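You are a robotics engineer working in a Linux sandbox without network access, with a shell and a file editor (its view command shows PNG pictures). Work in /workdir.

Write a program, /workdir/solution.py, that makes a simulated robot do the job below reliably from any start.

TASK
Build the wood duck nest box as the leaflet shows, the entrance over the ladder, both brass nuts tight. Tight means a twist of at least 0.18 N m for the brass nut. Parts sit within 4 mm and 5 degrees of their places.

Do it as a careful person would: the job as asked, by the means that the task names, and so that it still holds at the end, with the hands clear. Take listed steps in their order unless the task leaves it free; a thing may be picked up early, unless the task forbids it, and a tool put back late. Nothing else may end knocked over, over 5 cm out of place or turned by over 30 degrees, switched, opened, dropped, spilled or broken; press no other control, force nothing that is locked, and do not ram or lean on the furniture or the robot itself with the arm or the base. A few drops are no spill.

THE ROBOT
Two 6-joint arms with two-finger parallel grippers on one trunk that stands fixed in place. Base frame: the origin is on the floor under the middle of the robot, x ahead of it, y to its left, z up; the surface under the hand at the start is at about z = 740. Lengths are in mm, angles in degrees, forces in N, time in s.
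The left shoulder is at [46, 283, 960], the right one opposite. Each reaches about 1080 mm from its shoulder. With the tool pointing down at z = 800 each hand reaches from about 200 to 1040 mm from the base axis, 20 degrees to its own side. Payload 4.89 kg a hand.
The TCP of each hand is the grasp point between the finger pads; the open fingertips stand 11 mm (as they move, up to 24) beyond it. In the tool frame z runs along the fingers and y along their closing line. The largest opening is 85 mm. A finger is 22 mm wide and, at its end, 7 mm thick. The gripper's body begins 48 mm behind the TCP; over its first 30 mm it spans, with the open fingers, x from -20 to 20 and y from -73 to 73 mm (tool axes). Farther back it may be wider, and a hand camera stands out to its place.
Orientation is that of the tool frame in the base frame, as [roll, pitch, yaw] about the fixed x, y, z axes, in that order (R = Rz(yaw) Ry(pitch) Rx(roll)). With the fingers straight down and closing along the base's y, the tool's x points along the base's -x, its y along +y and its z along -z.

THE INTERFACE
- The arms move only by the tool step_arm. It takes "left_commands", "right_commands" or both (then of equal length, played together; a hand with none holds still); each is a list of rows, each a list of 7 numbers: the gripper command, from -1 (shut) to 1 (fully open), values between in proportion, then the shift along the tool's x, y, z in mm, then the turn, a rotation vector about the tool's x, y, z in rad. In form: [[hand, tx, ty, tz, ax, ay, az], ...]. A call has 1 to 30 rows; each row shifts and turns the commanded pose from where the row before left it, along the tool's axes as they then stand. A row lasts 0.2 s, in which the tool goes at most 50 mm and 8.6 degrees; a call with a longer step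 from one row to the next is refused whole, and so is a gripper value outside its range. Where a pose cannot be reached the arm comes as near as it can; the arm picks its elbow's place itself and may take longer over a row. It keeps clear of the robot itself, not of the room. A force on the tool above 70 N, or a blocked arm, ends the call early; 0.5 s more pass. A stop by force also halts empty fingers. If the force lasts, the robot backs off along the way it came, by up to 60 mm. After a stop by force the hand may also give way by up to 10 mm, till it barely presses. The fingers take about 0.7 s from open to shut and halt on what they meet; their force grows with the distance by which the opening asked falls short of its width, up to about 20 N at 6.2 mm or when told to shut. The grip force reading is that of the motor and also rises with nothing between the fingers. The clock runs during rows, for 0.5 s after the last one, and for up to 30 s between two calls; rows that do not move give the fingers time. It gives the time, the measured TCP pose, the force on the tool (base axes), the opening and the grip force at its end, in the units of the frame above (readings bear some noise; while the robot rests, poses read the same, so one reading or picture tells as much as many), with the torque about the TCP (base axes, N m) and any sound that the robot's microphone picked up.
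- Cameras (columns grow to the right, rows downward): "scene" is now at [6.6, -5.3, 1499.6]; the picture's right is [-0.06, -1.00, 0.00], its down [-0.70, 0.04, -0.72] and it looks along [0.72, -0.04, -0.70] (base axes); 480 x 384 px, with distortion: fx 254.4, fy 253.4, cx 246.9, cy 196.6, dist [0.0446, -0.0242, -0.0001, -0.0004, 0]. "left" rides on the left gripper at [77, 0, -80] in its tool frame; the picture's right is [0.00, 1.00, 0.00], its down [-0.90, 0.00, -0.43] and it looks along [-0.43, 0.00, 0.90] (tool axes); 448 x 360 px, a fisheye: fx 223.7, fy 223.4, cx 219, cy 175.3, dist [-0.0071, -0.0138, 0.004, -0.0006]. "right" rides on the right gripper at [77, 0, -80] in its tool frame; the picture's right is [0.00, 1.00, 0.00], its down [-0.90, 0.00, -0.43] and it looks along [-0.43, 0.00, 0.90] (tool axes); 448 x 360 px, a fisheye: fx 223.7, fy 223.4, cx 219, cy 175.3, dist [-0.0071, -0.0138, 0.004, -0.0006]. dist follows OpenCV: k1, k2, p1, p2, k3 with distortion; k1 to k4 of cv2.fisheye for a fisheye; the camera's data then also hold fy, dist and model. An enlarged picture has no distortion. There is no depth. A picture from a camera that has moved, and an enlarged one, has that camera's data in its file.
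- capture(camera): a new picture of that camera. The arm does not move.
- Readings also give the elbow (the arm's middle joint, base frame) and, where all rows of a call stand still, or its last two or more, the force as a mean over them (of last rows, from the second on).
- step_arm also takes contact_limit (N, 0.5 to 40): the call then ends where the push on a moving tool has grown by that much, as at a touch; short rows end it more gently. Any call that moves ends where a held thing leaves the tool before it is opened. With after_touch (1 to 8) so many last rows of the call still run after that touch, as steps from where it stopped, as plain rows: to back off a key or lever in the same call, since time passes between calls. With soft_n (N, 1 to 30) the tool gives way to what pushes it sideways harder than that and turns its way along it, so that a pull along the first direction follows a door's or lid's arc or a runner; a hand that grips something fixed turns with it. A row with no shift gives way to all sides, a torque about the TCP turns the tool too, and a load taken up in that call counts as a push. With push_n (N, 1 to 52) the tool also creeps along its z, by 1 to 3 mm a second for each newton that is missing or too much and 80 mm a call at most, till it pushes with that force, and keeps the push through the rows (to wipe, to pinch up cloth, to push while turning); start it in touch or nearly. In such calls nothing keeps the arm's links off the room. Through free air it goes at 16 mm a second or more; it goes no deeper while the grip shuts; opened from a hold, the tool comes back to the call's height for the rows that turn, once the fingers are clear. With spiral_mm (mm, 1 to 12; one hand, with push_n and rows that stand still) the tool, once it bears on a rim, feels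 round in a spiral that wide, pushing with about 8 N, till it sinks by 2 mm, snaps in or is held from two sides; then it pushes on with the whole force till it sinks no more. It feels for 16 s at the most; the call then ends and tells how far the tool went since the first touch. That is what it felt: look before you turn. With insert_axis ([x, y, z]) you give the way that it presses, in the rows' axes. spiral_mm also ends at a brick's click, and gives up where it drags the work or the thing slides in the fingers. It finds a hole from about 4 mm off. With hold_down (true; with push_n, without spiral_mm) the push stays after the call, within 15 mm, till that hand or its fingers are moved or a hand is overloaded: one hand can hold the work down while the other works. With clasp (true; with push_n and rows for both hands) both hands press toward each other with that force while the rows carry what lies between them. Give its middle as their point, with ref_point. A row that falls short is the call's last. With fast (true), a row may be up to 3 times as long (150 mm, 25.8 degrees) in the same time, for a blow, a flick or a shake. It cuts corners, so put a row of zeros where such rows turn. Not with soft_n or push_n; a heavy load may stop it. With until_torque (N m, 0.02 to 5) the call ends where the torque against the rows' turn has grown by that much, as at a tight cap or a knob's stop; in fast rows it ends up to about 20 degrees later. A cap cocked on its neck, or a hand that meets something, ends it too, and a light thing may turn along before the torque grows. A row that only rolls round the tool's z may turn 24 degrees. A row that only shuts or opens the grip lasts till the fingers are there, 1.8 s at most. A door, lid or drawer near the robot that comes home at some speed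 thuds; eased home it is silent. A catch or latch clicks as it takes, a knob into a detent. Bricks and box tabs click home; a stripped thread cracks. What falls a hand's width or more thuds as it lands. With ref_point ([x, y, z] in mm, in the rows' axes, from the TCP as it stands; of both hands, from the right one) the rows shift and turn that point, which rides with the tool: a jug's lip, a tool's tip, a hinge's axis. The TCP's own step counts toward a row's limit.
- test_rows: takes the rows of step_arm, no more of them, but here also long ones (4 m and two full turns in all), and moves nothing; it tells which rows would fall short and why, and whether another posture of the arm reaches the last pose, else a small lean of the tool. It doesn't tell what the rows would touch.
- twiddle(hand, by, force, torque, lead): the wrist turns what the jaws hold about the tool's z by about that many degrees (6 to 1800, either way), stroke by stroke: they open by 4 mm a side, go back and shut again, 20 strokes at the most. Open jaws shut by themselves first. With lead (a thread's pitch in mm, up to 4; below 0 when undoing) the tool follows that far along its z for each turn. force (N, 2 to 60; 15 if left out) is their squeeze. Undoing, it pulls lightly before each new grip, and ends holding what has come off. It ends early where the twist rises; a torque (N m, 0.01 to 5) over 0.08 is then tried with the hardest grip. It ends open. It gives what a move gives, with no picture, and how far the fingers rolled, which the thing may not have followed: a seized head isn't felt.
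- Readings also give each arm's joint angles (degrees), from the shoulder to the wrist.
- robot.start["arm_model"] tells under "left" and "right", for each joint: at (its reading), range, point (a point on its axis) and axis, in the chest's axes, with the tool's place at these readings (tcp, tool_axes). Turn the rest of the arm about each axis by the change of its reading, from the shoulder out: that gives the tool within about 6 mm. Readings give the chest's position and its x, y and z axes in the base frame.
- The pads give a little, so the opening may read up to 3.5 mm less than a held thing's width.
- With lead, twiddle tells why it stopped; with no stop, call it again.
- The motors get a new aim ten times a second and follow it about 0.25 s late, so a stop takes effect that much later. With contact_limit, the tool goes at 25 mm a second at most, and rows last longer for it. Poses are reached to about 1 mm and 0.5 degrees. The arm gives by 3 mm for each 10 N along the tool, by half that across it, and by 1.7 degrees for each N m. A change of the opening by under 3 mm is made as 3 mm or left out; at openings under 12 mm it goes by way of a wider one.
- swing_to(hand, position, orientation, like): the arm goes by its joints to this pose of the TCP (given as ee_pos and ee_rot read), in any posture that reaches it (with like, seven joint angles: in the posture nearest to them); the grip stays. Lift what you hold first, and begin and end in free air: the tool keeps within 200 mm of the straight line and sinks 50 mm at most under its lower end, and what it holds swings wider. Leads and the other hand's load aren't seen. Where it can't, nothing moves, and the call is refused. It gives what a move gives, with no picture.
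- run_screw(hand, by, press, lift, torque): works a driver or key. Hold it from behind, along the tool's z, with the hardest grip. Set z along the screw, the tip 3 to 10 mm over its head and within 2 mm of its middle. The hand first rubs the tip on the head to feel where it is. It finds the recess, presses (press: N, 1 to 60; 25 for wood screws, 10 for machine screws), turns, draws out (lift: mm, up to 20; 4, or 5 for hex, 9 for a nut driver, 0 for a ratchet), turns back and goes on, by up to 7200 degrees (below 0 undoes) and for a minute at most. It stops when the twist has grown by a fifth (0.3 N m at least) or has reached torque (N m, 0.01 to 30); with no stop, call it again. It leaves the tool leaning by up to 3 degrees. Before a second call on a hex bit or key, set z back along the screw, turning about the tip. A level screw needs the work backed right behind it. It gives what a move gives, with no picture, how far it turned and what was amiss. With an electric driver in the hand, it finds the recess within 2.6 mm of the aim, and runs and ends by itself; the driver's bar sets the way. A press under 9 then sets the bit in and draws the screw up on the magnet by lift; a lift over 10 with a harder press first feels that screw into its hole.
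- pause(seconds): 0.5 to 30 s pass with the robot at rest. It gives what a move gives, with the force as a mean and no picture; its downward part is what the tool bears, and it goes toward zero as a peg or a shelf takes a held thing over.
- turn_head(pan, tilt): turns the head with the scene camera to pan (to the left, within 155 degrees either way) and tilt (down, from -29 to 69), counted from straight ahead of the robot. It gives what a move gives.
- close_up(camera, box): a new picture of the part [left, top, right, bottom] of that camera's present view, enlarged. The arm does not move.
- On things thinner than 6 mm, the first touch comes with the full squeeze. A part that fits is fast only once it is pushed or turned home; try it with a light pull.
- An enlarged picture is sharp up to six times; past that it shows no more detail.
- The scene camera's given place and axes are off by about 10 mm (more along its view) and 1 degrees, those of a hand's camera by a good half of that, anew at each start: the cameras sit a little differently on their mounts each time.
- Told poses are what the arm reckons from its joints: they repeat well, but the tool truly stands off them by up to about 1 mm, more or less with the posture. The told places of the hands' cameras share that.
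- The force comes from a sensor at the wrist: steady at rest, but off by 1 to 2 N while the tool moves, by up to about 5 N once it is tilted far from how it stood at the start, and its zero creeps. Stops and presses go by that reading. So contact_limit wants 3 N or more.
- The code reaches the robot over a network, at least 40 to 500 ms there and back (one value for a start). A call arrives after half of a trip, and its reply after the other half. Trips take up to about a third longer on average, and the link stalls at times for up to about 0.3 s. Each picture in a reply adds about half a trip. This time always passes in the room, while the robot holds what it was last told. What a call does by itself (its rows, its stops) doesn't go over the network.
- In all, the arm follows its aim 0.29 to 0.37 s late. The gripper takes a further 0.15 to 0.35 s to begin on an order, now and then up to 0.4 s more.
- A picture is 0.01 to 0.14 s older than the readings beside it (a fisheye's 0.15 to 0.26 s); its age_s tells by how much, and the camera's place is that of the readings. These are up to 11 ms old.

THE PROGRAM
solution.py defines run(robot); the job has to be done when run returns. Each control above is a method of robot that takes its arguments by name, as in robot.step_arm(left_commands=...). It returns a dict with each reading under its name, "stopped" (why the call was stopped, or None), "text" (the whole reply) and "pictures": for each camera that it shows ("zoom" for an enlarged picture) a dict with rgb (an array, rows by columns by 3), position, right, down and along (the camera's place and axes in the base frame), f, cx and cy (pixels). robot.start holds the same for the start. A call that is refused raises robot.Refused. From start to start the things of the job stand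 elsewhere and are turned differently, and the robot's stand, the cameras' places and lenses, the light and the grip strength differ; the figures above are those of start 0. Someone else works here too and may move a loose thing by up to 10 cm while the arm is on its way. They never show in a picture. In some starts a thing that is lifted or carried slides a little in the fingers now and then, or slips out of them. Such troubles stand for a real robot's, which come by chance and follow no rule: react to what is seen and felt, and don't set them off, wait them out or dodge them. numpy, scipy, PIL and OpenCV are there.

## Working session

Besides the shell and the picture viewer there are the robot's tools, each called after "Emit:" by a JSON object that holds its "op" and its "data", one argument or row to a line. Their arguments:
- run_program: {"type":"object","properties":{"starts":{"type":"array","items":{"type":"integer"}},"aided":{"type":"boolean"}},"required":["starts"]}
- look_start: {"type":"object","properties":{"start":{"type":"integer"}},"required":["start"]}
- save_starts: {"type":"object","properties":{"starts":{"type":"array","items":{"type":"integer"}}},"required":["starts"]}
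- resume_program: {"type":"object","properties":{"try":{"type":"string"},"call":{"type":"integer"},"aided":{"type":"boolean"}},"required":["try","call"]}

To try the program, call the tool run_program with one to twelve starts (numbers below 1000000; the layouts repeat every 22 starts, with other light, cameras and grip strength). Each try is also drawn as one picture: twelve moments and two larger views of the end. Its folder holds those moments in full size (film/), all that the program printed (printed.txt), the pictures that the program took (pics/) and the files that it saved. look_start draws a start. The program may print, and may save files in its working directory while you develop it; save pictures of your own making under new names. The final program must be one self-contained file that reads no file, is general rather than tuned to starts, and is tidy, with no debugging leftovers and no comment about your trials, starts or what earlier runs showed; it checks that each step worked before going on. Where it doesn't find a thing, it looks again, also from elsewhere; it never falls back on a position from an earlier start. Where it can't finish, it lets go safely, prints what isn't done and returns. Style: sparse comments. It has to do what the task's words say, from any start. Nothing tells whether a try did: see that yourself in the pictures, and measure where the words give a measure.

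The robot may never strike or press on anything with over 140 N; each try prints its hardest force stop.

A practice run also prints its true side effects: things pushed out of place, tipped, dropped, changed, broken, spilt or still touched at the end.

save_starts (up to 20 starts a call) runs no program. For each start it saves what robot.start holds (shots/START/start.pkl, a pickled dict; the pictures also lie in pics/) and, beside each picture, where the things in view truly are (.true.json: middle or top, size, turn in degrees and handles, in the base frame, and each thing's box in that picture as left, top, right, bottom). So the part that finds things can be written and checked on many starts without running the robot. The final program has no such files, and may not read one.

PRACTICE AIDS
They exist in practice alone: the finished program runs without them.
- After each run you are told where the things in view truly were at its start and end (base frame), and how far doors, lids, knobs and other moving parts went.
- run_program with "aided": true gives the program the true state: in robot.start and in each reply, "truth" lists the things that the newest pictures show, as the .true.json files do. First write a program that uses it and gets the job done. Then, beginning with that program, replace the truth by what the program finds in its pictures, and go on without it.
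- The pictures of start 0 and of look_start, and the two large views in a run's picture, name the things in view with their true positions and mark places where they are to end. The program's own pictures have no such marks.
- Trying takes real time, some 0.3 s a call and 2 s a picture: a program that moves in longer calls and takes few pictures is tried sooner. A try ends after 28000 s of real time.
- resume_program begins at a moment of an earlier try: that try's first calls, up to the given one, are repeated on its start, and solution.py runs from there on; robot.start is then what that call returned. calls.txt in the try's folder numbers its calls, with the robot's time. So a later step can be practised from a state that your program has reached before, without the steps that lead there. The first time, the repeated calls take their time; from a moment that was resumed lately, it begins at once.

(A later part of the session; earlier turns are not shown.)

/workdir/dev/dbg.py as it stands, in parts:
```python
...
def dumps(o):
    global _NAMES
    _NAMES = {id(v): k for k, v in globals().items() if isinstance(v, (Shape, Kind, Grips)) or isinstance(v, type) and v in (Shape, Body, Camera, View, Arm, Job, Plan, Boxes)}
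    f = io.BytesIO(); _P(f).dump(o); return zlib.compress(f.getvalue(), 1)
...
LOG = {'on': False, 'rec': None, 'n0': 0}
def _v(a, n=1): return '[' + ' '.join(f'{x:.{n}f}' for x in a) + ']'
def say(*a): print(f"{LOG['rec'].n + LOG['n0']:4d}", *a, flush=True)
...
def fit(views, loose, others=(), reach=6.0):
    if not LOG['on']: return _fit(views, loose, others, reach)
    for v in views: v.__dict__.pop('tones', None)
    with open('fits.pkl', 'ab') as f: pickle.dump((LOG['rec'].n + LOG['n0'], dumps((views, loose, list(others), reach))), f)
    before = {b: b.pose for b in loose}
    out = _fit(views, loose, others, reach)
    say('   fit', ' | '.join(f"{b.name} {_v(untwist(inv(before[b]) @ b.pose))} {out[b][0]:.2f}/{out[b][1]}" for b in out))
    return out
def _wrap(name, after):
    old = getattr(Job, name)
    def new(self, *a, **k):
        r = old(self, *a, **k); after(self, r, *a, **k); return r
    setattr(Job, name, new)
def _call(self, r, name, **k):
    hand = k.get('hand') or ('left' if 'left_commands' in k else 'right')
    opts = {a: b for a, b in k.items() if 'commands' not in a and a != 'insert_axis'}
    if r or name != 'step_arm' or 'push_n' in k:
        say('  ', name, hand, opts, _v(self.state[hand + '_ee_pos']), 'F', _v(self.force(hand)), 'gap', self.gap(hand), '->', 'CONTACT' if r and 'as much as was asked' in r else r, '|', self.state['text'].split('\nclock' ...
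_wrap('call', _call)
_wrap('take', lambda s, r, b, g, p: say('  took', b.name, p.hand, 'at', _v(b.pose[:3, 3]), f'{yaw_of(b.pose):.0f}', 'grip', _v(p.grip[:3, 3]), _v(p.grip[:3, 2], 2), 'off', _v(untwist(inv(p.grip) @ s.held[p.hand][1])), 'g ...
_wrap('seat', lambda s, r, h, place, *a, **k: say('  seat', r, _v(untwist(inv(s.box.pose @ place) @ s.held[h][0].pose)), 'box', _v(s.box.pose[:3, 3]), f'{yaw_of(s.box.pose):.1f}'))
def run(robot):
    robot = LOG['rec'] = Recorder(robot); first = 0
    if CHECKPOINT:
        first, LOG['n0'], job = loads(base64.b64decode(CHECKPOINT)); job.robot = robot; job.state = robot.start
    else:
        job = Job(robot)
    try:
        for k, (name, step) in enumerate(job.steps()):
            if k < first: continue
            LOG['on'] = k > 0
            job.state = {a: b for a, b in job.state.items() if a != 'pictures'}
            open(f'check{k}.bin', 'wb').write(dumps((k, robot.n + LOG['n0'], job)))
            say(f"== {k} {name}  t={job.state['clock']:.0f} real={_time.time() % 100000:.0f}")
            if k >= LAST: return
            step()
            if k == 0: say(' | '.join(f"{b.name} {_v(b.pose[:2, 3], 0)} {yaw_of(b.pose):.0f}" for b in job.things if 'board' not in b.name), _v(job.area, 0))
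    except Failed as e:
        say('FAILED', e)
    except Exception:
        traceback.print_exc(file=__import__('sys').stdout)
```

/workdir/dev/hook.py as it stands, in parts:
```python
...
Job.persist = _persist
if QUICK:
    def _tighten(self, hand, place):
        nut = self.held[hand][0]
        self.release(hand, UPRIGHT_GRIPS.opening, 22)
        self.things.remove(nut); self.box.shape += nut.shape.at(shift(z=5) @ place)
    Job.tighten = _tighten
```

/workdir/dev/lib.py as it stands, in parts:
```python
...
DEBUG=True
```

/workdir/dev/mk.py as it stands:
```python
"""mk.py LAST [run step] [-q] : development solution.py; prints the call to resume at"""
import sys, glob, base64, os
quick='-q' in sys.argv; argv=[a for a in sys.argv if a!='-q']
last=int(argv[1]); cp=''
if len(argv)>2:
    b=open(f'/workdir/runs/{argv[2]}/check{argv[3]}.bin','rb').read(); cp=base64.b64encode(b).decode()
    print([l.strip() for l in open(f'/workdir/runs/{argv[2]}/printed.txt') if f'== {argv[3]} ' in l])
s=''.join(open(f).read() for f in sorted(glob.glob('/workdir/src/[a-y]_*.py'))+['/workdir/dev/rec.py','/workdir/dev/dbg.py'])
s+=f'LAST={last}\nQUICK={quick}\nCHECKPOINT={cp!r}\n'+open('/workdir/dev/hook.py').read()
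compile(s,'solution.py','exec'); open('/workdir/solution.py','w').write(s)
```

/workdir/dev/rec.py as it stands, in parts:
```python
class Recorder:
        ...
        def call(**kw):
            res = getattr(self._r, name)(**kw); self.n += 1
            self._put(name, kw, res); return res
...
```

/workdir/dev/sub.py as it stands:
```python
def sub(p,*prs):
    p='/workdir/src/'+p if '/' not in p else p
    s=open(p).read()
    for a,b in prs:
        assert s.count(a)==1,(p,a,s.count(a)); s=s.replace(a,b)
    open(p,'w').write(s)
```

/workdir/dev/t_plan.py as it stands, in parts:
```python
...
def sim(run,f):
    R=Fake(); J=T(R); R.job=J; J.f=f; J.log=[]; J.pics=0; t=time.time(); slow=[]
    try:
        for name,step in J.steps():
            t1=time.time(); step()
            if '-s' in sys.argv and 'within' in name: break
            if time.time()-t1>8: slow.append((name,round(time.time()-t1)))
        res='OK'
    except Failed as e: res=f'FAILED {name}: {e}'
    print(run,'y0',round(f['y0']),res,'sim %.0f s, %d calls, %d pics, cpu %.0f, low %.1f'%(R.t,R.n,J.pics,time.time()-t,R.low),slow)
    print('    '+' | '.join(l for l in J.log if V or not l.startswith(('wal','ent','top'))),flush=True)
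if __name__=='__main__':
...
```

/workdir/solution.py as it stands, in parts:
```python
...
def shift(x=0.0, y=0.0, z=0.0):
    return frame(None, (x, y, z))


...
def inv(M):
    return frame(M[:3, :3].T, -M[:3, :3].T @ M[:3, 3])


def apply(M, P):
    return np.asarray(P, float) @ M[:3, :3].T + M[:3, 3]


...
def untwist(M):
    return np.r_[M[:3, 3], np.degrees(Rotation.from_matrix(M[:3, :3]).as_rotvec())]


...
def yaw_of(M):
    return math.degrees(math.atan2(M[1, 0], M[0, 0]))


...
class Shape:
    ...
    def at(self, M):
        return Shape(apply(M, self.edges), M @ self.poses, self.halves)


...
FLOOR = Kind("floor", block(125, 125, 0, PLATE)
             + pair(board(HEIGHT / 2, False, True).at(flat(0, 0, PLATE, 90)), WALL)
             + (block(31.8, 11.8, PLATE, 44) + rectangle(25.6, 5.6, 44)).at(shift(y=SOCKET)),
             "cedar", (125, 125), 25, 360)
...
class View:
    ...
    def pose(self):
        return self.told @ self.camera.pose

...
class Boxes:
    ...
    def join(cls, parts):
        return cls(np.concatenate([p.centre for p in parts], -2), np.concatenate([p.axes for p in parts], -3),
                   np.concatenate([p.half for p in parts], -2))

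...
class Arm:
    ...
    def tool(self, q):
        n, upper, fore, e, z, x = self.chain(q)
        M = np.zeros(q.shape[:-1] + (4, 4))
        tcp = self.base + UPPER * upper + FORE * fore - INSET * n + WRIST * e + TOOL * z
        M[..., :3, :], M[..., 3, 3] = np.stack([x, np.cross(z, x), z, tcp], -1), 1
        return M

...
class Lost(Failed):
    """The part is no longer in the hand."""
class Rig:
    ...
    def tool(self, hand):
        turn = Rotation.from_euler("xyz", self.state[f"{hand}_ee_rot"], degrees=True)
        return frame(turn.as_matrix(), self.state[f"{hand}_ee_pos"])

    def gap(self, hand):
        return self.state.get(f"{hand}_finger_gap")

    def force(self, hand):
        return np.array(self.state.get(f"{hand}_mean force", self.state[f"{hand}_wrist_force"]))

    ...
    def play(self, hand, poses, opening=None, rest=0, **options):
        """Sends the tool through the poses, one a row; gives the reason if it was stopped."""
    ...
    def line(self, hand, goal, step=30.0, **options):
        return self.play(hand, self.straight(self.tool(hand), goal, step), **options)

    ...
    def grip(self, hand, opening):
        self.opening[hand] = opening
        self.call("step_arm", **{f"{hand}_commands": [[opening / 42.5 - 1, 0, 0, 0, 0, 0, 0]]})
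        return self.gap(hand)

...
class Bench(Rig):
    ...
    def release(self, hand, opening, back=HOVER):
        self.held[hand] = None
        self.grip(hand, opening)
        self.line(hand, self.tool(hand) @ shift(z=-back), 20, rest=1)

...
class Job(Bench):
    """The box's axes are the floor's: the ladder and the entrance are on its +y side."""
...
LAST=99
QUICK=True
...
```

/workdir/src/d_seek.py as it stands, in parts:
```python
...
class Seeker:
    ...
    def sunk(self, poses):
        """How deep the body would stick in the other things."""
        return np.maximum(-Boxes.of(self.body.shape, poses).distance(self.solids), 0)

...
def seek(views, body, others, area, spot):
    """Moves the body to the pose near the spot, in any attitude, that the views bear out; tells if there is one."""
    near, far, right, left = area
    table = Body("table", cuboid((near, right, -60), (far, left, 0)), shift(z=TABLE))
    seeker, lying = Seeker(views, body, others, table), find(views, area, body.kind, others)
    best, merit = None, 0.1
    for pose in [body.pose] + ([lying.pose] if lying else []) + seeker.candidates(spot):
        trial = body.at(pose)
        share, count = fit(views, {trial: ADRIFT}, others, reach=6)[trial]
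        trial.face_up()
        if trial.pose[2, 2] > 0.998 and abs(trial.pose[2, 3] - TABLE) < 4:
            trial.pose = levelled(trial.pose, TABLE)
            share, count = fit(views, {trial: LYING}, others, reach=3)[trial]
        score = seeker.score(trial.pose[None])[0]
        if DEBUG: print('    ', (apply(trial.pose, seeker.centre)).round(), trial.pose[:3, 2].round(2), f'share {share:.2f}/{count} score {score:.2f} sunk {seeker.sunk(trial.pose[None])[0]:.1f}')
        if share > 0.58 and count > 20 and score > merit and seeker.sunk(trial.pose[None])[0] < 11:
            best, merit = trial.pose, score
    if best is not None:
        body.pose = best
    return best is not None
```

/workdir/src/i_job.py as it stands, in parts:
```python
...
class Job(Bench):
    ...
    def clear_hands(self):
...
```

View /workdir/start0/pics/000_scene.png

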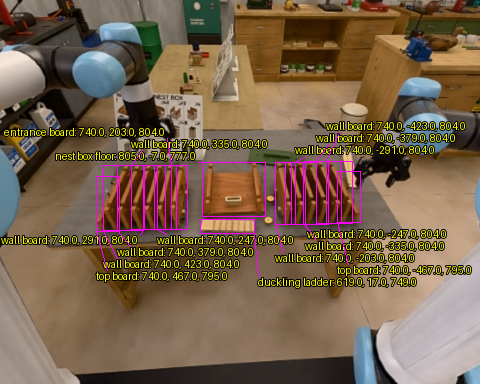

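```bash
cd /workdir; python - <<'E'
import sys; sys.path.insert(0,'dev')
from sub import sub
sub('d_seek.py',("        if DEBUG: print('    ', (apply(trial.pose, seeker.centre)).round(), trial.pose[:3, 2].round(2), f'share {share:.2f}/{count} score {score:.2f} sunk {seeker.sunk(trial.pose[None])[0]:.1f}')\n",""))
s=open('dev/dbg.py').read()
a=s.index("def _call("); b=s.index("def run(robot)")
s=s[:a]+'''def _call(self, r, name, **k):
    hand = k.get('hand') or ('left' if 'left_commands' in k else 'right')
    opts = {a: b for a, b in k.items() if 'commands' not in a and a not in ('insert_axis', 'hand')}
    heard = [l for l in self.state['text'].split('\\n') if 'heard' in l or 'sound' in l]
    if heard: say('   SOUND', heard)
    if r or name != 'step_arm' or 'push_n' in k:
        say('  ', name, hand, opts, _v(self.state[hand + '_ee_pos']), 'F', _v(self.force(hand)), 'gap', self.gap(hand), '->', 'CONTACT' if r and 'as much as was asked' in r else r, '|', self.state['text'].split('\\nclock')[0][:260].replace('\\n', ' ') if name != 'step_arm' or 'spiral_mm' in k else '')
_wrap('call', _call)
def _gname(g): return next(k for k, v in globals().items() if v is g)
_wrap('take', lambda s, r, b, p: say('  took', b.name, _gname(p.grips), p.hand, 'at', _v(b.pose[:3, 3]), f'{yaw_of(b.pose):.0f}', _v(b.pose[:3, 2], 2), 'grip', _v(p.grip[:3, 3]), _v(p.grip[:3, 2], 2), 'off', _v(untwist(inv(p.grip) @ s.held[p.hand][1])), 'gap', s.gap(p.hand)))
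_wrap('seat', lambda s, r, h, goal, *a, **k: say('  seat', r, _v(untwist(inv(goal) @ s.held[h][0].pose)), 'box', _v(s.box.pose[:3, 3]), f'{yaw_of(s.box.pose):.1f}'))
_wrap('set_down', lambda s, r, h, goal: say('  set down at', _v(goal[:3, 3]), f'{yaw_of(goal):.0f}', _v(goal[:3, 2], 2)))
_wrap('install', lambda s, r, b, *a, **k: say('  installed', b.name, _v(untwist(r))))
_seek = seek
def seek(views, body, others, area, spot):
    for v in views: v.__dict__.pop('tones', None); v.__dict__.pop('slopes', None)
    open(f"seek{LOG['rec'].n + LOG['n0']}.bin", 'wb').write(dumps((views, body, others, area, spot)))
    on, LOG['on'] = LOG['on'], False
    ok = _seek(views, body, others, area, spot)
    LOG['on'] = on
    mid = apply(body.pose, body.shape.edges.reshape(-1, 3).mean(0))
    say('  SEEK', body.name, ok, 'spot', _v(spot, 0), 'middle', _v(mid), f'{yaw_of(body.pose):.0f}', 'x', _v(body.pose[:3, 0], 2), 'z', _v(body.pose[:3, 2], 2))
    return ok
'''+s[b:]
s=s.replace("    for v in views: v.__dict__.pop('tones', None)\n    with","    for v in views: v.__dict__.pop('tones', None); v.__dict__.pop('slopes', None)\n    with")
s=s.replace("            step()\n","            LOG['k'] = k\n            step()\n")
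s=s.replace("    except Failed as e:\n        say('FAILED', e)\n","        say('ALL DONE')\n    except Failed as e:\n        say('FAILED', e)\n")
s+="    LOG['k'] = 99\n    job.clear_hands()\n"
open('dev/dbg.py','w').write(s)
open('dev/hook.py','w').write('''
if QUICK:
    def _tighten(self, hand, place):
        nut = self.held[hand][0]
        self.release(hand, shift(z=22) @ self.tool(hand))
        self.things.remove(nut); self.box.shape += nut.shape.at(shift(z=5) @ place)
    Job.tighten = _tighten
else:
    _tight = Job.tighten
    def _tighten(self, hand, place):
        _tight(self, hand, place)
        down = shift(z=-22) @ self.tool(hand)
        self.line(hand, down, 10, rest=1, contact_limit=4)
        self.grip(hand, 0)
        a = self.tool(hand)
        r = self.call('step_arm', **{hand + '_commands': [[-1, 0, 0, 0, 0, 0, 0.03]] * 12}, until_torque=0.2)
        say('  TORQUE CHECK', r, 'turned', _v(untwist(inv(a) @ self.tool(hand))), 'torque', self.state[hand + '_wrist_torque'], 'gap', self.gap(hand))
        self.release(hand, shift(z=22) @ self.tool(hand))
    Job.tighten = _tighten
if DROPS:
    _play = Job.play
    def _dropping(self, hand, poses, opening=None, rest=0, **options):
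        rnd = LOG.setdefault('rnd', np.random.default_rng(int(self.start['pictures']['scene']['rgb'].sum()) + SEED))
        body = self.held[hand] and self.held[hand][0]
        if body and body.kind is not FLOOR and not options and len(poses) > 9 and LOG.get('dropped') != LOG['k'] and LOG['k'] in DROP_STEPS and rnd.random() < DROPS:
            LOG['dropped'] = LOG['k']
            row = int(rnd.integers(2, len(poses)))
            _play(self, hand, poses[:row], opening)
            say('  LETTING GO (test) of', body.name, 'row', row, 'of', len(poses), _v(body.pose[:3, 3]), f'{yaw_of(body.pose):.0f}')
            self.held[hand] = None
            self.grip(hand, self.ajar[hand] + 10)
            try:
                self.play(hand, poses[row:row + 3], rest=3)
            except Exception:
                pass
            self.grip(hand, 0)
            raise Lost('test drop')
        return _play(self, hand, poses, opening, rest, **options)
    Job.play = _dropping
''')
open('dev/mk.py','w').write('''"""mk.py LAST [run step] [-q] [NAME=value ...] : development solution.py; prints the call to resume at"""
import sys, glob, base64, os
quick='-q' in sys.argv; argv=[a for a in sys.argv if a!='-q' and '=' not in a]; sets=[a for a in sys.argv if '=' in a]
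last=int(argv[1]); cp=''
if len(argv)>2:
    b=open(f'/workdir/runs/{argv[2]}/check{argv[3]}.bin','rb').read(); cp=base64.b64encode(b).decode()
    print([l.strip() for l in open(f'/workdir/runs/{argv[2]}/printed.txt') if f'== {argv[3]} ' in l])
s=''.join(open(f).read() for f in sorted(glob.glob('/workdir/src/[a-y]_*.py'))+['/workdir/dev/rec.py','/workdir/dev/dbg.py'])
s+=f'LAST={last}\\nQUICK={quick}\\nCHECKPOINT={cp!r}\\nDROPS=0\\nSEED=0\\nDROP_STEPS=range(99)\\n'+'\\n'.join(sets)+'\\n'+open('/workdir/dev/hook.py').read()
compile(s,'solution.py','exec'); open('/workdir/solution.py','w').write(s)
''')
E
python dev/mk.py 99; python -m pyflakes solution.py | head; (time python dev/t_plan.py 0 3 7) 2>&1 | tail -12; ls runs | tail -3; tail -30 runs/017_start3*/printed.txt | cut -c1-220 | tail -8
```

```text
Traceback (most recent call last):
  File "/workdir/dev/t_plan.py", line 3, in <module>
    st=pickle.load(open('../shots/0/start.pkl','rb'))
                   ~~~~^^^^^^^^^^^^^^^^^^^^^^^^^^^^^
FileNotFoundError: [Errno 2] No such file or directory: '../shots/0/start.pkl'

real	0m1.057s
user	0m0.953s
sys	0m0.152s
017_start36
017_start37
017_start38
python3.13: No module named pyflakes
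tail: option used in invalid context -- 3
```

Emit:
{"op": "run_program", "data": {
  "starts": [44,45,46,47,48,49,50,51,52,53,54,55],
  "aided": true
}}

```text
start 44: the program ran to its end; ended at 1028 s after 381 calls; force stops 0; side effects: none; picture: runs/018_start44/film.png
truly, at the start (base frame, mm): nest box floor middle [805.0, -7.0, 777.0], turned -90.0 degrees; wall board middle [740.0, 247.0, 804.0], turned 0.0 degrees; wall board middle [740.0, -247.0, 804.0], turned 0.0 degrees; wall board middle [740.0, 291.0, 804.0], turned 0.0 degrees; wall board middle [740.0, -291.0, 804.0], turned 0.0 degrees; wall board middle [740.0, 335.0, 804.0], turned 0.0 degrees; wall board middle [740.0, -335.0, 804.0], turned 0.0 degrees; wall board middle [740.0, 379.0, 804.0], turned 0.0 degrees; wall board middle [740.0, -379.0, 804.0], turned 0.0 degrees; entrance board middle [740.0, 203.0, 804.0], turned 0.0 degrees; wall board middle [740.0, -203.0, 804.0], turned 0.0 degrees; wall board middle [740.0, 423.0, 804.0], turned 0.0 degrees; wall board middle [740.0, -423.0, 804.0], turned 0.0 degrees; top board middle [740.0, 467.0, 795.0], turned 0.0 degrees; top board middle [740.0, -467.0, 795.0], turned 0.0 degrees; duckling ladder middle [619.0, 17.0, 749.0], turned -5.0 degrees
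truly, at the end (base frame, mm): nest box floor middle [684.0, -1.0, 777.0], turned -180.0 degrees; wall board middle [683.0, 96.0, 814.0], turned 1.0 degrees; wall board middle [781.0, -1.0, 869.0], turned 91.0 degrees; wall board middle [586.0, -2.0, 869.0], turned 91.0 degrees; wall board middle [684.0, -99.0, 924.0], turned 0.0 degrees; wall board middle [682.0, 96.0, 924.0], turned 0.0 degrees; wall board middle [780.0, -1.0, 979.0], turned 91.0 degrees; wall board middle [585.0, -2.0, 979.0], turned -89.0 degrees; wall board middle [683.0, -99.0, 1034.0], turned 0.0 degrees; entrance board middle [681.0, 96.0, 1034.0], turned 0.0 degrees; wall board middle [685.0, -99.0, 814.0], turned 0.0 degrees; wall board middle [584.0, -2.0, 1089.0], turned -89.0 degrees; wall board middle [779.0, -1.0, 1089.0], turned 91.0 degrees; top board middle [680.0, 95.0, 1135.0], turned 0.0 degrees; top board middle [682.0, -99.0, 1135.0], turned 0.0 degrees; duckling ladder middle [684.0, 74.0, 859.0], turned 0.0 degrees
86.1 92.4 1219.5] F [0.2 -0.1 1.7] gap 0.0 -> the grip shut on nothing | clock: 985.0 left_ee_pos: [686.1, 92.4, 1219.5] left_ee_rot: [-175.8, -0.3, -169.8] left_wrist_force: [0.1, -0.3, 0.5] left_mean force: [0.22, -0.15, 1.7] left_wrist_torque: [0.04, 0.02, -0.01] left_finger_gap: 0.0 left_grasp_force: 31.7 left_joint angles: [15
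 365    fit nut [0.0 -0.1 0.4 0.0 0.0 0.0] 0.26/46
 368    twiddle left {'by': -450, 'lead': -1} [686.7 91.4 1215.1] F [0.8 -0.5 1.8] gap 0.0 -> the grip shut on nothing | clock: 1002.4 left_ee_pos: [686.7, 91.4, 1215.1] left_ee_rot: [-179.7, -4.0, -89.7] left_wrist_force: [0.4, -0.4, 0.9] left_mean force: [0.76, -0.5, 1.84] left_wrist_torque: [0.06, 0.06, 0.01] left_finger_gap: 0.0 left_grasp_force: 32.9 left_joint angles: [15.
 369    twiddle left {'by': 1800, 'lead': 1, 'torque': 0.3} [686.6 91.5 1215.1] F [0.3 -0.3 0.5] gap 0.0 -> the jaws are shut, and hold nothing | clock: 1004.8 left_ee_pos: [686.6, 91.5, 1215.1] left_ee_rot: [-179.7, -4.0, -89.7] left_wrist_force: [0.3, -0.3, 0.5] left_mean force: [0.34, -0.3, 0.46] left_wrist_torque: [0.07, 0.04, 0.01] left_finger_gap: 0.0 left_grasp_force: 33.0 left_joint angles: [15.
 372    fit nut [0.0 -0.1 -1.8 0.1 0.0 -0.0] 0.21/28
 374    twiddle left {'by': -450, 'lead': -1} [685.8 92.3 1209.1] F [1.4 -0.1 8.4] gap 0.0 -> the grip shut on nothing | clock: 1013.0 left_ee_pos: [685.8, 92.3, 1209.1] left_ee_rot: [-179.4, -4.5, -89.2] left_wrist_force: [0.2, -0.1, 0.1] left_mean force: [1.4, -0.14, 8.42] left_wrist_torque: [0.03, 0.03, -0.02] left_finger_gap: 0.0 left_grasp_force: 33.6 left_joint angles: [15
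 375    twiddle left {'by': 1800, 'lead': 1, 'torque': 0.3} [685.5 92.4 1209.3] F [0.1 -0.0 0.1] gap 0.0 -> the jaws are shut, and hold nothing | clock: 1015.4 left_ee_pos: [685.5, 92.4, 1209.3] left_ee_rot: [-179.4, -4.5, -89.2] left_wrist_force: [0.1, -0.1, 0.1] left_mean force: [0.09, -0.01, 0.14] left_wrist_torque: [0.03, 0.02, -0.01] left_finger_gap: 0.0 left_grasp_force: 33.8 left_joint angles: [1
 378    fit nut [0.0 0.0 0.6 -0.0 0.0 0.0] 0.09/45
 380    twiddle left {'by': -450, 'lead': -1} [685.6 92.8 1210.3] F [0.2 -0.1 0.2] gap 0.0 -> the jaws are shut, and hold nothing | clock: 1024.1 left_ee_pos: [685.6, 92.8, 1210.3] left_ee_rot: [-179.3, -4.4, -89.2] left_wrist_force: [0.1, -0.2, 0.1] left_mean force: [0.23, -0.15, 0.16] left_wrist_torque: [0.03, 0.03, 0.01] left_finger_gap: 0.0 left_grasp_force: 33.6 left_joint angles: [15
 380 FAILED the nut does not come tight

start 45: the program ran to its end; ended at 1239 s after 353 calls; force stops 0; side effects: none; picture: runs/018_start45/film.png
truly, at the start (base frame, mm): nest box floor middle [902.0, 45.0, 777.0], turned -88.0 degrees; wall board middle [740.0, 247.0, 804.0], turned 0.0 degrees; wall board middle [740.0, -247.0, 804.0], turned 0.0 degrees; wall board middle [740.0, 291.0, 804.0], turned 0.0 degrees; wall board middle [740.0, -291.0, 804.0], turned 0.0 degrees; wall board middle [740.0, 335.0, 804.0], turned 0.0 degrees; wall board middle [740.0, -335.0, 804.0], turned 0.0 degrees; wall board middle [740.0, 379.0, 804.0], turned 0.0 degrees; wall board middle [740.0, -379.0, 804.0], turned 0.0 degrees; entrance board middle [740.0, 203.0, 804.0], turned 0.0 degrees; wall board middle [740.0, -203.0, 804.0], turned 0.0 degrees; wall board middle [740.0, 423.0, 804.0], turned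 0.0 degrees; wall board middle [740.0, -423.0, 804.0], turned 0.0 degrees; top board middle [740.0, 467.0, 795.0], turned 0.0 degrees; top board middle [740.0, -467.0, 795.0], turned 0.0 degrees; duckling ladder middle [670.0, -9.0, 749.0], turned 1.0 degrees
truly, at the end (base frame, mm): nest box floor middle [680.0, -1.0, 777.0], turned -180.0 degrees; wall board middle [680.0, 97.0, 814.0], turned 0.0 degrees; wall board middle [778.0, -1.0, 869.0], turned 90.0 degrees; wall board middle [583.0, -1.0, 869.0], turned 90.0 degrees; wall board middle [680.0, -98.0, 924.0], turned 0.0 degrees; wall board middle [680.0, 97.0, 924.0], turned 0.0 degrees; wall board middle [778.0, -1.0, 979.0], turned 90.0 degrees; wall board middle [583.0, 0.0, 979.0], turned -90.0 degrees; wall board middle [680.0, -98.0, 1034.0], turned 0.0 degrees; entrance board middle [679.0, 97.0, 1034.0], turned 0.0 degrees; wall board middle [681.0, -99.0, 814.0], turned 0.0 degrees; wall board middle [582.0, -1.0, 1089.0], turned -90.0 degrees; wall board middle [777.0, 0.0, 1089.0], turned 90.0 degrees; top board middle [679.0, 97.0, 1135.0], turned 0.0 degrees; top board middle [679.0, -97.0, 1135.0], turned 0.0 degrees; duckling ladder middle [681.0, 74.0, 859.0], turned 0.0 degrees
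.9 1194.2] F [0.0 -0.3 -0.2] gap 42.2 -> the twist at the wrist rose to the torque asked for | clock: 1020.2 left_ee_pos: [679.4, 95.9, 1194.2] left_ee_rot: [179.6, -0.1, 160.6] left_wrist_force: [0.1, -0.3, -0.3] left_mean force: [0.01, -0.28, -0.24] left_wrist_torque: [0.05, 0.01, 0.01] left_finger_gap: 42.2 left_grasp_force: 0.1 left_joint angles: [1
 334    fit nut [-0.0 -0.2 -0.3 0.1 -0.0 0.0] 0.33/30
 338    twiddle left {'by': -450, 'lead': -1} [679.5 95.4 1196.7] F [-0.1 -0.1 0.1] gap 42.2 -> None | clock: 1076.8 left_ee_pos: [679.5, 95.4, 1196.7] left_ee_rot: [180.0, 0.1, -59.1] left_wrist_force: [-0.1, -0.4, -0.2] left_mean force: [-0.07, -0.09, 0.06] left_wrist_torque: [0.06, -0.02, 0.01] left_finger_gap: 42.2 left_grasp_force: 0.1 left_joint angles: [
 339    twiddle left {'by': 1800, 'lead': 1, 'torque': 0.3} [679.3 95.7 1195.1] F [-0.2 -0.6 0.0] gap 40.7 -> the twist at the wrist rose to the torque asked for | clock: 1107.7 left_ee_pos: [679.3, 95.7, 1195.1] left_ee_rot: [-180.0, 0.2, 84.5] left_wrist_force: [-0.3, -0.5, -0.1] left_mean force: [-0.22, -0.59, 0.0] left_wrist_torque: [0.09, -0.07, 0.0] left_finger_gap: 40.7 left_grasp_force: 0.0 left_joint angles: [16
 342    fit nut [-0.2 -0.0 0.3 0.0 -0.1 -0.0] 0.44/45
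 345    twiddle left {'by': -450, 'lead': -1} [678.4 97.0 1201.2] F [0.4 -0.2 0.1] gap 42.2 -> None | clock: 1154.2 left_ee_pos: [678.4, 97.0, 1201.2] left_ee_rot: [-179.8, -0.4, -59.6] left_wrist_force: [0.4, -0.6, -0.1] left_mean force: [0.36, -0.21, 0.07] left_wrist_torque: [0.09, 0.02, 0.0] left_finger_gap: 42.2 left_grasp_force: 0.0 left_joint angles: [16
 346    twiddle left {'by': 1800, 'lead': 1, 'torque': 0.3} [678.7 97.5 1200.4] F [-0.2 -0.2 0.1] gap 40.7 -> the twist at the wrist rose to the torque asked for | clock: 1183.6 left_ee_pos: [678.7, 97.5, 1200.4] left_ee_rot: [-180.0, 0.7, 110.0] left_wrist_force: [-0.1, -0.2, 0.2] left_mean force: [-0.24, -0.16, 0.08] left_wrist_torque: [0.04, -0.03, 0.01] left_finger_gap: 40.7 left_grasp_force: 0.0 left_joint angles: [
 349    fit nut [-0.0 -0.1 1.0 0.0 -0.0 -0.0] 0.37/41
 352    twiddle left {'by': -450, 'lead': -1} [678.8 97.3 1197.9] F [-0.1 -0.1 -0.0] gap 42.2 -> None | clock: 1233.3 left_ee_pos: [678.8, 97.3, 1197.9] left_ee_rot: [-179.9, 0.1, -59.8] left_wrist_force: [-0.1, 0.1, 0.3] left_mean force: [-0.07, -0.1, -0.02] left_wrist_torque: [-0.01, -0.04, 0.01] left_finger_gap: 42.2 left_grasp_force: 0.1 left_joint angles: [
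 352 FAILED the nut does not come tight

start 46: the program ran to its end; ended at 1245 s after 353 calls; force stops 0; side effects: none; picture: runs/018_start46/film.png
truly, at the start (base frame, mm): nest box floor middle [836.0, 93.0, 777.0], turned -87.0 degrees; wall board middle [740.0, 347.0, 804.0], turned 0.0 degrees; wall board middle [740.0, -147.0, 804.0], turned 0.0 degrees; wall board middle [740.0, 391.0, 804.0], turned 0.0 degrees; wall board middle [740.0, -191.0, 804.0], turned 0.0 degrees; wall board middle [740.0, 435.0, 804.0], turned 0.0 degrees; wall board middle [740.0, -235.0, 804.0], turned 0.0 degrees; wall board middle [740.0, 479.0, 804.0], turned 0.0 degrees; wall board middle [740.0, -279.0, 804.0], turned 0.0 degrees; entrance board middle [740.0, 303.0, 804.0], turned 0.0 degrees; wall board middle [740.0, -103.0, 804.0], turned 0.0 degrees; wall board middle [740.0, 523.0, 804.0], turned 0.0 degrees; wall board middle [740.0, -323.0, 804.0], turned 0.0 degrees; top board middle [740.0, 567.0, 795.0], turned 0.0 degrees; top board middle [740.0, -367.0, 795.0], turned 0.0 degrees; duckling ladder middle [630.0, 126.0, 749.0], turned 6.0 degrees
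truly, at the end (base frame, mm): nest box floor middle [682.0, 66.0, 777.0], turned 180.0 degrees; wall board middle [682.0, 163.0, 814.0], turned 0.0 degrees; wall board middle [583.0, 67.0, 869.0], turned 90.0 degrees; wall board middle [778.0, 65.0, 869.0], turned 90.0 degrees; wall board middle [680.0, -32.0, 924.0], turned 0.0 degrees; wall board middle [681.0, 163.0, 924.0], turned -1.0 degrees; wall board middle [582.0, 66.0, 979.0], turned 90.0 degrees; wall board middle [778.0, 65.0, 979.0], turned -90.0 degrees; wall board middle [679.0, -32.0, 1034.0], turned -1.0 degrees; entrance board middle [681.0, 163.0, 1034.0], turned -1.0 degrees; wall board middle [681.0, -32.0, 814.0], turned 0.0 degrees; wall board middle [778.0, 64.0, 1089.0], turned -91.0 degrees; wall board middle [583.0, 67.0, 1089.0], turned 89.0 degrees; top board middle [681.0, 163.0, 1135.0], turned -1.0 degrees; top board middle [680.0, -32.0, 1135.0], turned -1.0 degrees; duckling ladder middle [682.0, 142.0, 859.0], turned 0.0 degrees
ght hand): the torque grew by the amount asked; the commanded pose is now the measured one | 
 329   TORQUE CHECK stopped in row 3 (right hand): the torque grew by the amount asked; the commanded pose is now the measured one turned [0.0 0.0 0.0 -0.2 0.0 1.0] torque [0.1, 0.06, -0.21] gap 26.5
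 331 == 22 the left nut  t=1028 real=45998
 334    fit nut [-0.1 -0.9 0.0 -0.0 0.0 0.0] 0.94/141
 337   took nut UPRIGHT_GRIPS left at [879.5 645.8 740.0] -180 [-0.00 0.00 1.00] grip [0.0 0.0 25.9] [0.00 0.00 -1.00] off [-0.0 -0.0 0.2 0.1 -0.1 -0.2] gap 26.9
 339    fit nut [0.6 -0.5 0.3 0.1 -0.3 -0.0] 0.75/53
 339    fit floor [1.8 -0.9 0.0 0.0 0.0 -0.6] 0.77/461
 341    step_arm left {'contact_limit': 6} [680.9 161.6 1199.3] F [0.0 -1.3 0.1] gap 26.9 -> CONTACT | 
 341   seat True [-0.6 0.4 0.3 0.4 -0.2 0.0] box [679.9 65.6 740.0] -0.3
 342    twiddle left {'by': 1800, 'lead': 1, 'torque': 0.3} [681.4 161.6 1197.1] F [0.0 -0.7 -0.7] gap 41.2 -> None | clock: 1121.1 left_ee_pos: [681.4, 161.6, 1197.1] left_ee_rot: [179.8, 0.1, 14.9] left_wrist_force: [-0.2, -0.9, -1.0] left_mean force: [0.0, -0.68, -0.69] left_wrist_torque: [0.11, -0.04, -0.01] left_finger_gap: 41.2 left_grasp_force: 0.0 left_joint angles: [
 343    twiddle left {'by': 1800, 'lead': 1, 'torque': 0.3} [681.0 162.6 1194.9] F [-0.1 -0.5 -0.9] gap 41.2 -> None | clock: 1186.0 left_ee_pos: [681.0, 162.6, 1194.9] left_ee_rot: [179.8, -0.6, 15.4] left_wrist_force: [-0.1, -0.4, -0.9] left_mean force: [-0.08, -0.46, -0.89] left_wrist_torque: [0.06, -0.01, 0.0] left_finger_gap: 41.2 left_grasp_force: 0.1 left_joint angles: 
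 344    twiddle left {'by': 1800, 'lead': 1, 'torque': 0.3} [680.7 162.3 1194.3] F [0.0 -0.7 -0.6] gap 41.2 -> the twist at the wrist rose to the torque asked for | clock: 1225.9 left_ee_pos: [680.7, 162.3, 1194.3] left_ee_rot: [179.5, -0.1, 51.0] left_wrist_force: [0.1, -0.7, -0.6] left_mean force: [0.02, -0.74, -0.63] left_wrist_torque: [0.1, 0.01, 0.0] left_finger_gap: 41.2 left_grasp_force: 0.1 left_joint angles: [11.
 347    fit nut [0.4 -0.3 0.5 -0.0 0.3 0.0] 0.91/32
 350    step_arm left {'until_torque': 0.2} [680.5 162.4 1194.7] F [0.0 -0.4 -0.7] gap 26.5 -> stopped in row 3 (left hand): the torque grew by the amount asked; the commanded pose is now the measured one | 
 350   TORQUE CHECK stopped in row 3 (left hand): the torque grew by the amount asked; the commanded pose is now the measured one turned [0.1 -0.1 -0.0 0.1 -0.0 1.4] torque [0.11, -0.02, -0.31] gap 26.5
 352 ALL DONE

start 47: the program ran to its end; ended at 1245 s after 361 calls; force stops 0; side effects: none; picture: runs/018_start47/film.png
truly, at the start (base frame, mm): nest box floor middle [843.0, 75.0, 777.0], turned -90.0 degrees; wall board middle [740.0, 297.0, 804.0], turned 0.0 degrees; wall board middle [740.0, -197.0, 804.0], turned 0.0 degrees; wall board middle [740.0, 341.0, 804.0], turned 0.0 degrees; wall board middle [740.0, -241.0, 804.0], turned 0.0 degrees; wall board middle [740.0, 385.0, 804.0], turned 0.0 degrees; wall board middle [740.0, -285.0, 804.0], turned 0.0 degrees; wall board middle [740.0, 429.0, 804.0], turned 0.0 degrees; wall board middle [740.0, -329.0, 804.0], turned 0.0 degrees; entrance board middle [740.0, 253.0, 804.0], turned 0.0 degrees; wall board middle [740.0, -153.0, 804.0], turned 0.0 degrees; wall board middle [740.0, 473.0,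 804.0], turned 0.0 degrees; wall board middle [740.0, -373.0, 804.0], turned 0.0 degrees; top board middle [740.0, 517.0, 795.0], turned 0.0 degrees; top board middle [740.0, -417.0, 795.0], turned 0.0 degrees; duckling ladder middle [652.0, 63.0, 749.0], turned -6.0 degrees
truly, at the end (base frame, mm): nest box floor middle [844.0, 76.0, 777.0], turned -90.0 degrees; wall board middle [740.0, 297.0, 804.0], turned 0.0 degrees; wall board middle [740.0, -197.0, 804.0], turned 0.0 degrees; wall board middle [740.0, 341.0, 804.0], turned 0.0 degrees; wall board middle [740.0, -241.0, 804.0], turned 0.0 degrees; wall board middle [740.0, 385.0, 804.0], turned 0.0 degrees; wall board middle [740.0, -285.0, 804.0], turned 0.0 degrees; wall board middle [740.0, 429.0, 804.0], turned 0.0 degrees; wall board middle [740.0, -329.0, 804.0], turned 0.0 degrees; entrance board middle [740.0, 253.0, 804.0], turned 0.0 degrees; wall board middle [740.0, -153.0, 804.0], turned 0.0 degrees; wall board middle [740.0, 473.0, 804.0], turned 0.0 degrees; wall board middle [740.0, -373.0, 804.0], turned 0.0 degrees; top board middle [740.0, 517.0, 795.0], turned 0.0 degrees; top board middle [740.0, -417.0, 795.0], turned 0.0 degrees; duckling ladder middle [813.0, 625.0, 749.0], turned -88.0 degrees
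-0.34, -0.1] left_finger_gap: 49.9 left_grasp_force: 32.6 left_joint angles:
 339   seat False [25.0 6.2 0.4 4.1 -0.3 0.4] box [850.0 77.1 740.0] 88.5
 341    fit ladder [-1.7 -0.3 0.1 -0.4 1.1 0.6] 0.87/381
 341    fit floor [-0.5 -1.1 -0.0 0.0 -0.0 -0.2] 0.51/431
 343    step_arm left {'contact_limit': 6} [757.7 80.8 909.4] F [-0.5 0.7 -1.8] gap 49.9 -> CONTACT | 
 344    step_arm left {'push_n': 8, 'spiral_mm': 6} [761.1 76.8 907.8] F [-0.8 0.9 5.1] gap 49.9 -> None | clock: 1181.5 left_ee_pos: [761.1, 76.8, 907.8] left_ee_rot: [-179.3, 46.4, -177.4] left_wrist_force: [-0.1, 4.3, 5.5] left_mean force: [-0.81, 0.89, 5.11] left_wrist_torque: [0.37, -0.57, -0.08] left_finger_gap: 49.9 left_grasp_force: 32.2 left_joint angles: 
 344   seat False [24.3 -2.0 -4.0 3.1 -0.3 -1.0] box [851.1 76.6 740.0] 88.3
 346    fit ladder [-1.7 -0.1 0.5 -0.1 1.4 0.1] 0.77/392
 346    fit floor [-0.0 -0.4 -0.0 -0.0 -0.0 -0.0] 0.52/411
 348    step_arm left {'contact_limit': 6} [756.6 80.3 907.8] F [-0.2 0.8 -1.5] gap 49.9 -> CONTACT | 
 349    step_arm left {'push_n': 8, 'spiral_mm': 8} [751.6 78.4 906.4] F [-0.9 1.0 5.0] gap 49.9 -> None | clock: 1203.2 left_ee_pos: [751.6, 78.4, 906.4] left_ee_rot: [-177.3, 48.1, -175.6] left_wrist_force: [0.2, -1.9, 5.3] left_mean force: [-0.88, 0.97, 4.97] left_wrist_torque: [-0.15, -0.67, -0.14] left_finger_gap: 49.9 left_grasp_force: 32.6 left_joint angles:
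 349   seat False [24.0 -1.0 4.3 3.4 -0.7 0.2] box [851.5 76.6 740.0] 88.2
 351    fit ladder [-2.5 0.1 0.6 -0.2 1.8 0.1] 0.72/410
 351    fit ladder [0.9 -0.2 -0.5 -0.3 -0.0 0.5] 0.81/381
 351    fit floor [0.2 -0.1 0.0 0.0 -0.0 0.0] 0.50/439
 353    step_arm left {'contact_limit': 6} [761.9 81.1 908.0] F [0.2 1.0 -1.2] gap 49.9 -> CONTACT | 
 354    step_arm left {'push_n': 8, 'spiral_mm': 10} [765.9 84.7 906.7] F [-0.7 0.7 5.0] gap 49.9 -> None | clock: 1225.3 left_ee_pos: [765.9, 84.7, 906.7] left_ee_rot: [-177.8, 43.6, -176.4] left_wrist_force: [-1.9, 1.7, 4.8] left_mean force: [-0.72, 0.7, 5.04] left_wrist_torque: [0.12, -0.24, -0.09] left_finger_gap: 49.9 left_grasp_force: 32.0 left_joint angles: [
 354   seat False [25.2 5.1 -4.4 2.9 -0.1 -0.5] box [851.6 76.7 740.0] 88.3
the ladder does not go home: trying again
 354 FAILED the ladder could not be handled
 357    step_arm left {'contact_limit': 4} [791.0 624.1 765.4] F [-0.8 0.8 -2.0] gap 49.9 -> CONTACT | 
 360    fit ladder [0.7 -0.9 -0.0 -0.0 -0.0 0.4] 0.81/507
 360   set down at [813.3 625.5 740.0] 180 [0.00 0.00 1.00]

start 48: the program ran to its end; ended at 1227 s after 401 calls; force stops 0; side effects: none; picture: runs/018_start48/film.png
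truly, at the start (base frame, mm): nest box floor middle [815.0, 150.0, 777.0], turned -90.0 degrees; wall board middle [740.0, 397.0, 804.0], turned 0.0 degrees; wall board middle [740.0, -97.0, 804.0], turned 0.0 degrees; wall board middle [740.0, 441.0, 804.0], turned 0.0 degrees; wall board middle [740.0, -141.0, 804.0], turned 0.0 degrees; wall board middle [740.0, 485.0, 804.0], turned 0.0 degrees; wall board middle [740.0, -185.0, 804.0], turned 0.0 degrees; wall board middle [740.0, 529.0, 804.0], turned 0.0 degrees; wall board middle [740.0, -229.0, 804.0], turned 0.0 degrees; entrance board middle [740.0, 353.0, 804.0], turned 0.0 degrees; wall board middle [740.0, -53.0, 804.0], turned 0.0 degrees; wall board middle [740.0, 573.0, 804.0], turned 0.0 degrees; wall board middle [740.0, -273.0, 804.0], turned 0.0 degrees; top board middle [740.0, 617.0, 795.0], turned 0.0 degrees; top board middle [740.0, -317.0, 795.0], turned 0.0 degrees; duckling ladder middle [628.0, 186.0, 749.0], turned -4.0 degrees
truly, at the end (base frame, mm): nest box floor middle [683.0, 114.0, 777.0], turned 180.0 degrees; wall board middle [684.0, 211.0, 814.0], turned 0.0 degrees; wall board middle [586.0, 115.0, 869.0], turned 90.0 degrees; wall board middle [781.0, 114.0, 869.0], turned 90.0 degrees; wall board middle [682.0, 16.0, 924.0], turned 0.0 degrees; wall board middle [683.0, 211.0, 924.0], turned 0.0 degrees; wall board middle [585.0, 114.0, 979.0], turned 90.0 degrees; wall board middle [781.0, 114.0, 979.0], turned -90.0 degrees; wall board middle [683.0, 17.0, 1034.0], turned 0.0 degrees; entrance board middle [684.0, 212.0, 1034.0], turned 0.0 degrees; wall board middle [683.0, 17.0, 814.0], turned 0.0 degrees; wall board middle [781.0, 113.0, 1089.0], turned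 -90.0 degrees; wall board middle [586.0, 116.0, 1089.0], turned 90.0 degrees; top board middle [684.0, 212.0, 1135.0], turned -1.0 degrees; top board middle [683.0, 17.0, 1135.0], turned -1.0 degrees; duckling ladder middle [683.0, 189.0, 859.0], turned 0.0 degrees
left hand): the torque grew by the amount asked; the commanded pose is now the measured one | 
 378   TORQUE CHECK stopped in row 3 (left hand): the torque grew by the amount asked; the commanded pose is now the measured one turned [-0.0 -0.1 -0.0 0.1 -0.0 0.3] torque [-0.03, -0.09, -0.04] gap 26.7
 380 == 22 the left nut  t=1023 real=45922
 382    fit nut [-0.1 0.4 0.0 0.0 -0.0 0.0] 0.95/140
 385   took nut UPRIGHT_GRIPS left at [882.5 693.9 740.0] 0 [-0.00 0.00 1.00] grip [0.0 0.0 25.9] [0.00 0.00 -1.00] off [0.5 0.0 -0.6 -0.0 -0.0 0.2] gap 26.7
 387    fit nut [-0.6 0.5 -0.7 -0.0 -0.5 -0.0] 0.74/53
 387    fit floor [0.2 -0.4 -0.0 -0.0 -0.0 0.2] 0.68/466
 389    step_arm left {'contact_limit': 6} [684.2 211.9 1200.5] F [-0.6 0.1 1.5] gap 26.7 -> CONTACT | 
 389   seat True [-0.3 -0.1 1.6 0.0 0.2 0.0] box [683.7 113.4 740.0] -0.3
 390    twiddle left {'by': 1800, 'lead': 1, 'torque': 0.3} [684.0 211.9 1198.6] F [0.5 0.8 0.1] gap 41.2 -> None | clock: 1109.4 left_ee_pos: [684.0, 211.9, 1198.6] left_ee_rot: [179.2, -0.3, 24.6] left_wrist_force: [0.8, 0.8, 0.0] left_mean force: [0.48, 0.85, 0.05] left_wrist_torque: [-0.14, 0.08, 0.02] left_finger_gap: 41.2 left_grasp_force: 0.1 left_joint angles: [6.5,
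 391    twiddle left {'by': 1800, 'lead': 1, 'torque': 0.3} [684.5 212.1 1196.7] F [-0.2 0.0 0.9] gap 41.2 -> None | clock: 1173.0 left_ee_pos: [684.5, 212.1, 1196.7] left_ee_rot: [179.6, 0.5, 24.7] left_wrist_force: [-0.3, 0.0, 0.8] left_mean force: [-0.16, 0.01, 0.89] left_wrist_torque: [-0.03, -0.07, 0.0] left_finger_gap: 41.2 left_grasp_force: 0.0 left_joint angles: [6.4
 392    twiddle left {'by': 1800, 'lead': 1, 'torque': 0.3} [684.6 211.8 1194.7] F [0.6 1.0 -0.7] gap 41.2 -> the twist at the wrist rose to the torque asked for | clock: 1211.5 left_ee_pos: [684.6, 211.8, 1194.7] left_ee_rot: [-179.8, 0.7, 77.2] left_wrist_force: [0.5, 0.9, -0.7] left_mean force: [0.61, 0.99, -0.67] left_wrist_torque: [-0.17, 0.04, 0.0] left_finger_gap: 41.2 left_grasp_force: 0.0 left_joint angles: [6.4
 395    fit nut [0.2 -0.1 -0.4 0.1 0.1 0.0] 0.76/46
 398    step_arm left {'until_torque': 0.2} [684.5 211.7 1195.0] F [-0.4 0.2 0.0] gap 26.7 -> stopped in row 2 (left hand): the torque grew by the amount asked; the commanded pose is now the measured one | 
 398   TORQUE CHECK stopped in row 2 (left hand): the torque grew by the amount asked; the commanded pose is now the measured one turned [0.0 0.0 0.0 -0.0 -0.0 -0.1] torque [-0.07, -0.07, 0.02] gap 26.7
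 400 ALL DONE

start 49: the program ran to its end; ended at 1033 s after 336 calls; force stops 0; side effects: none; picture: runs/018_start49/film.png
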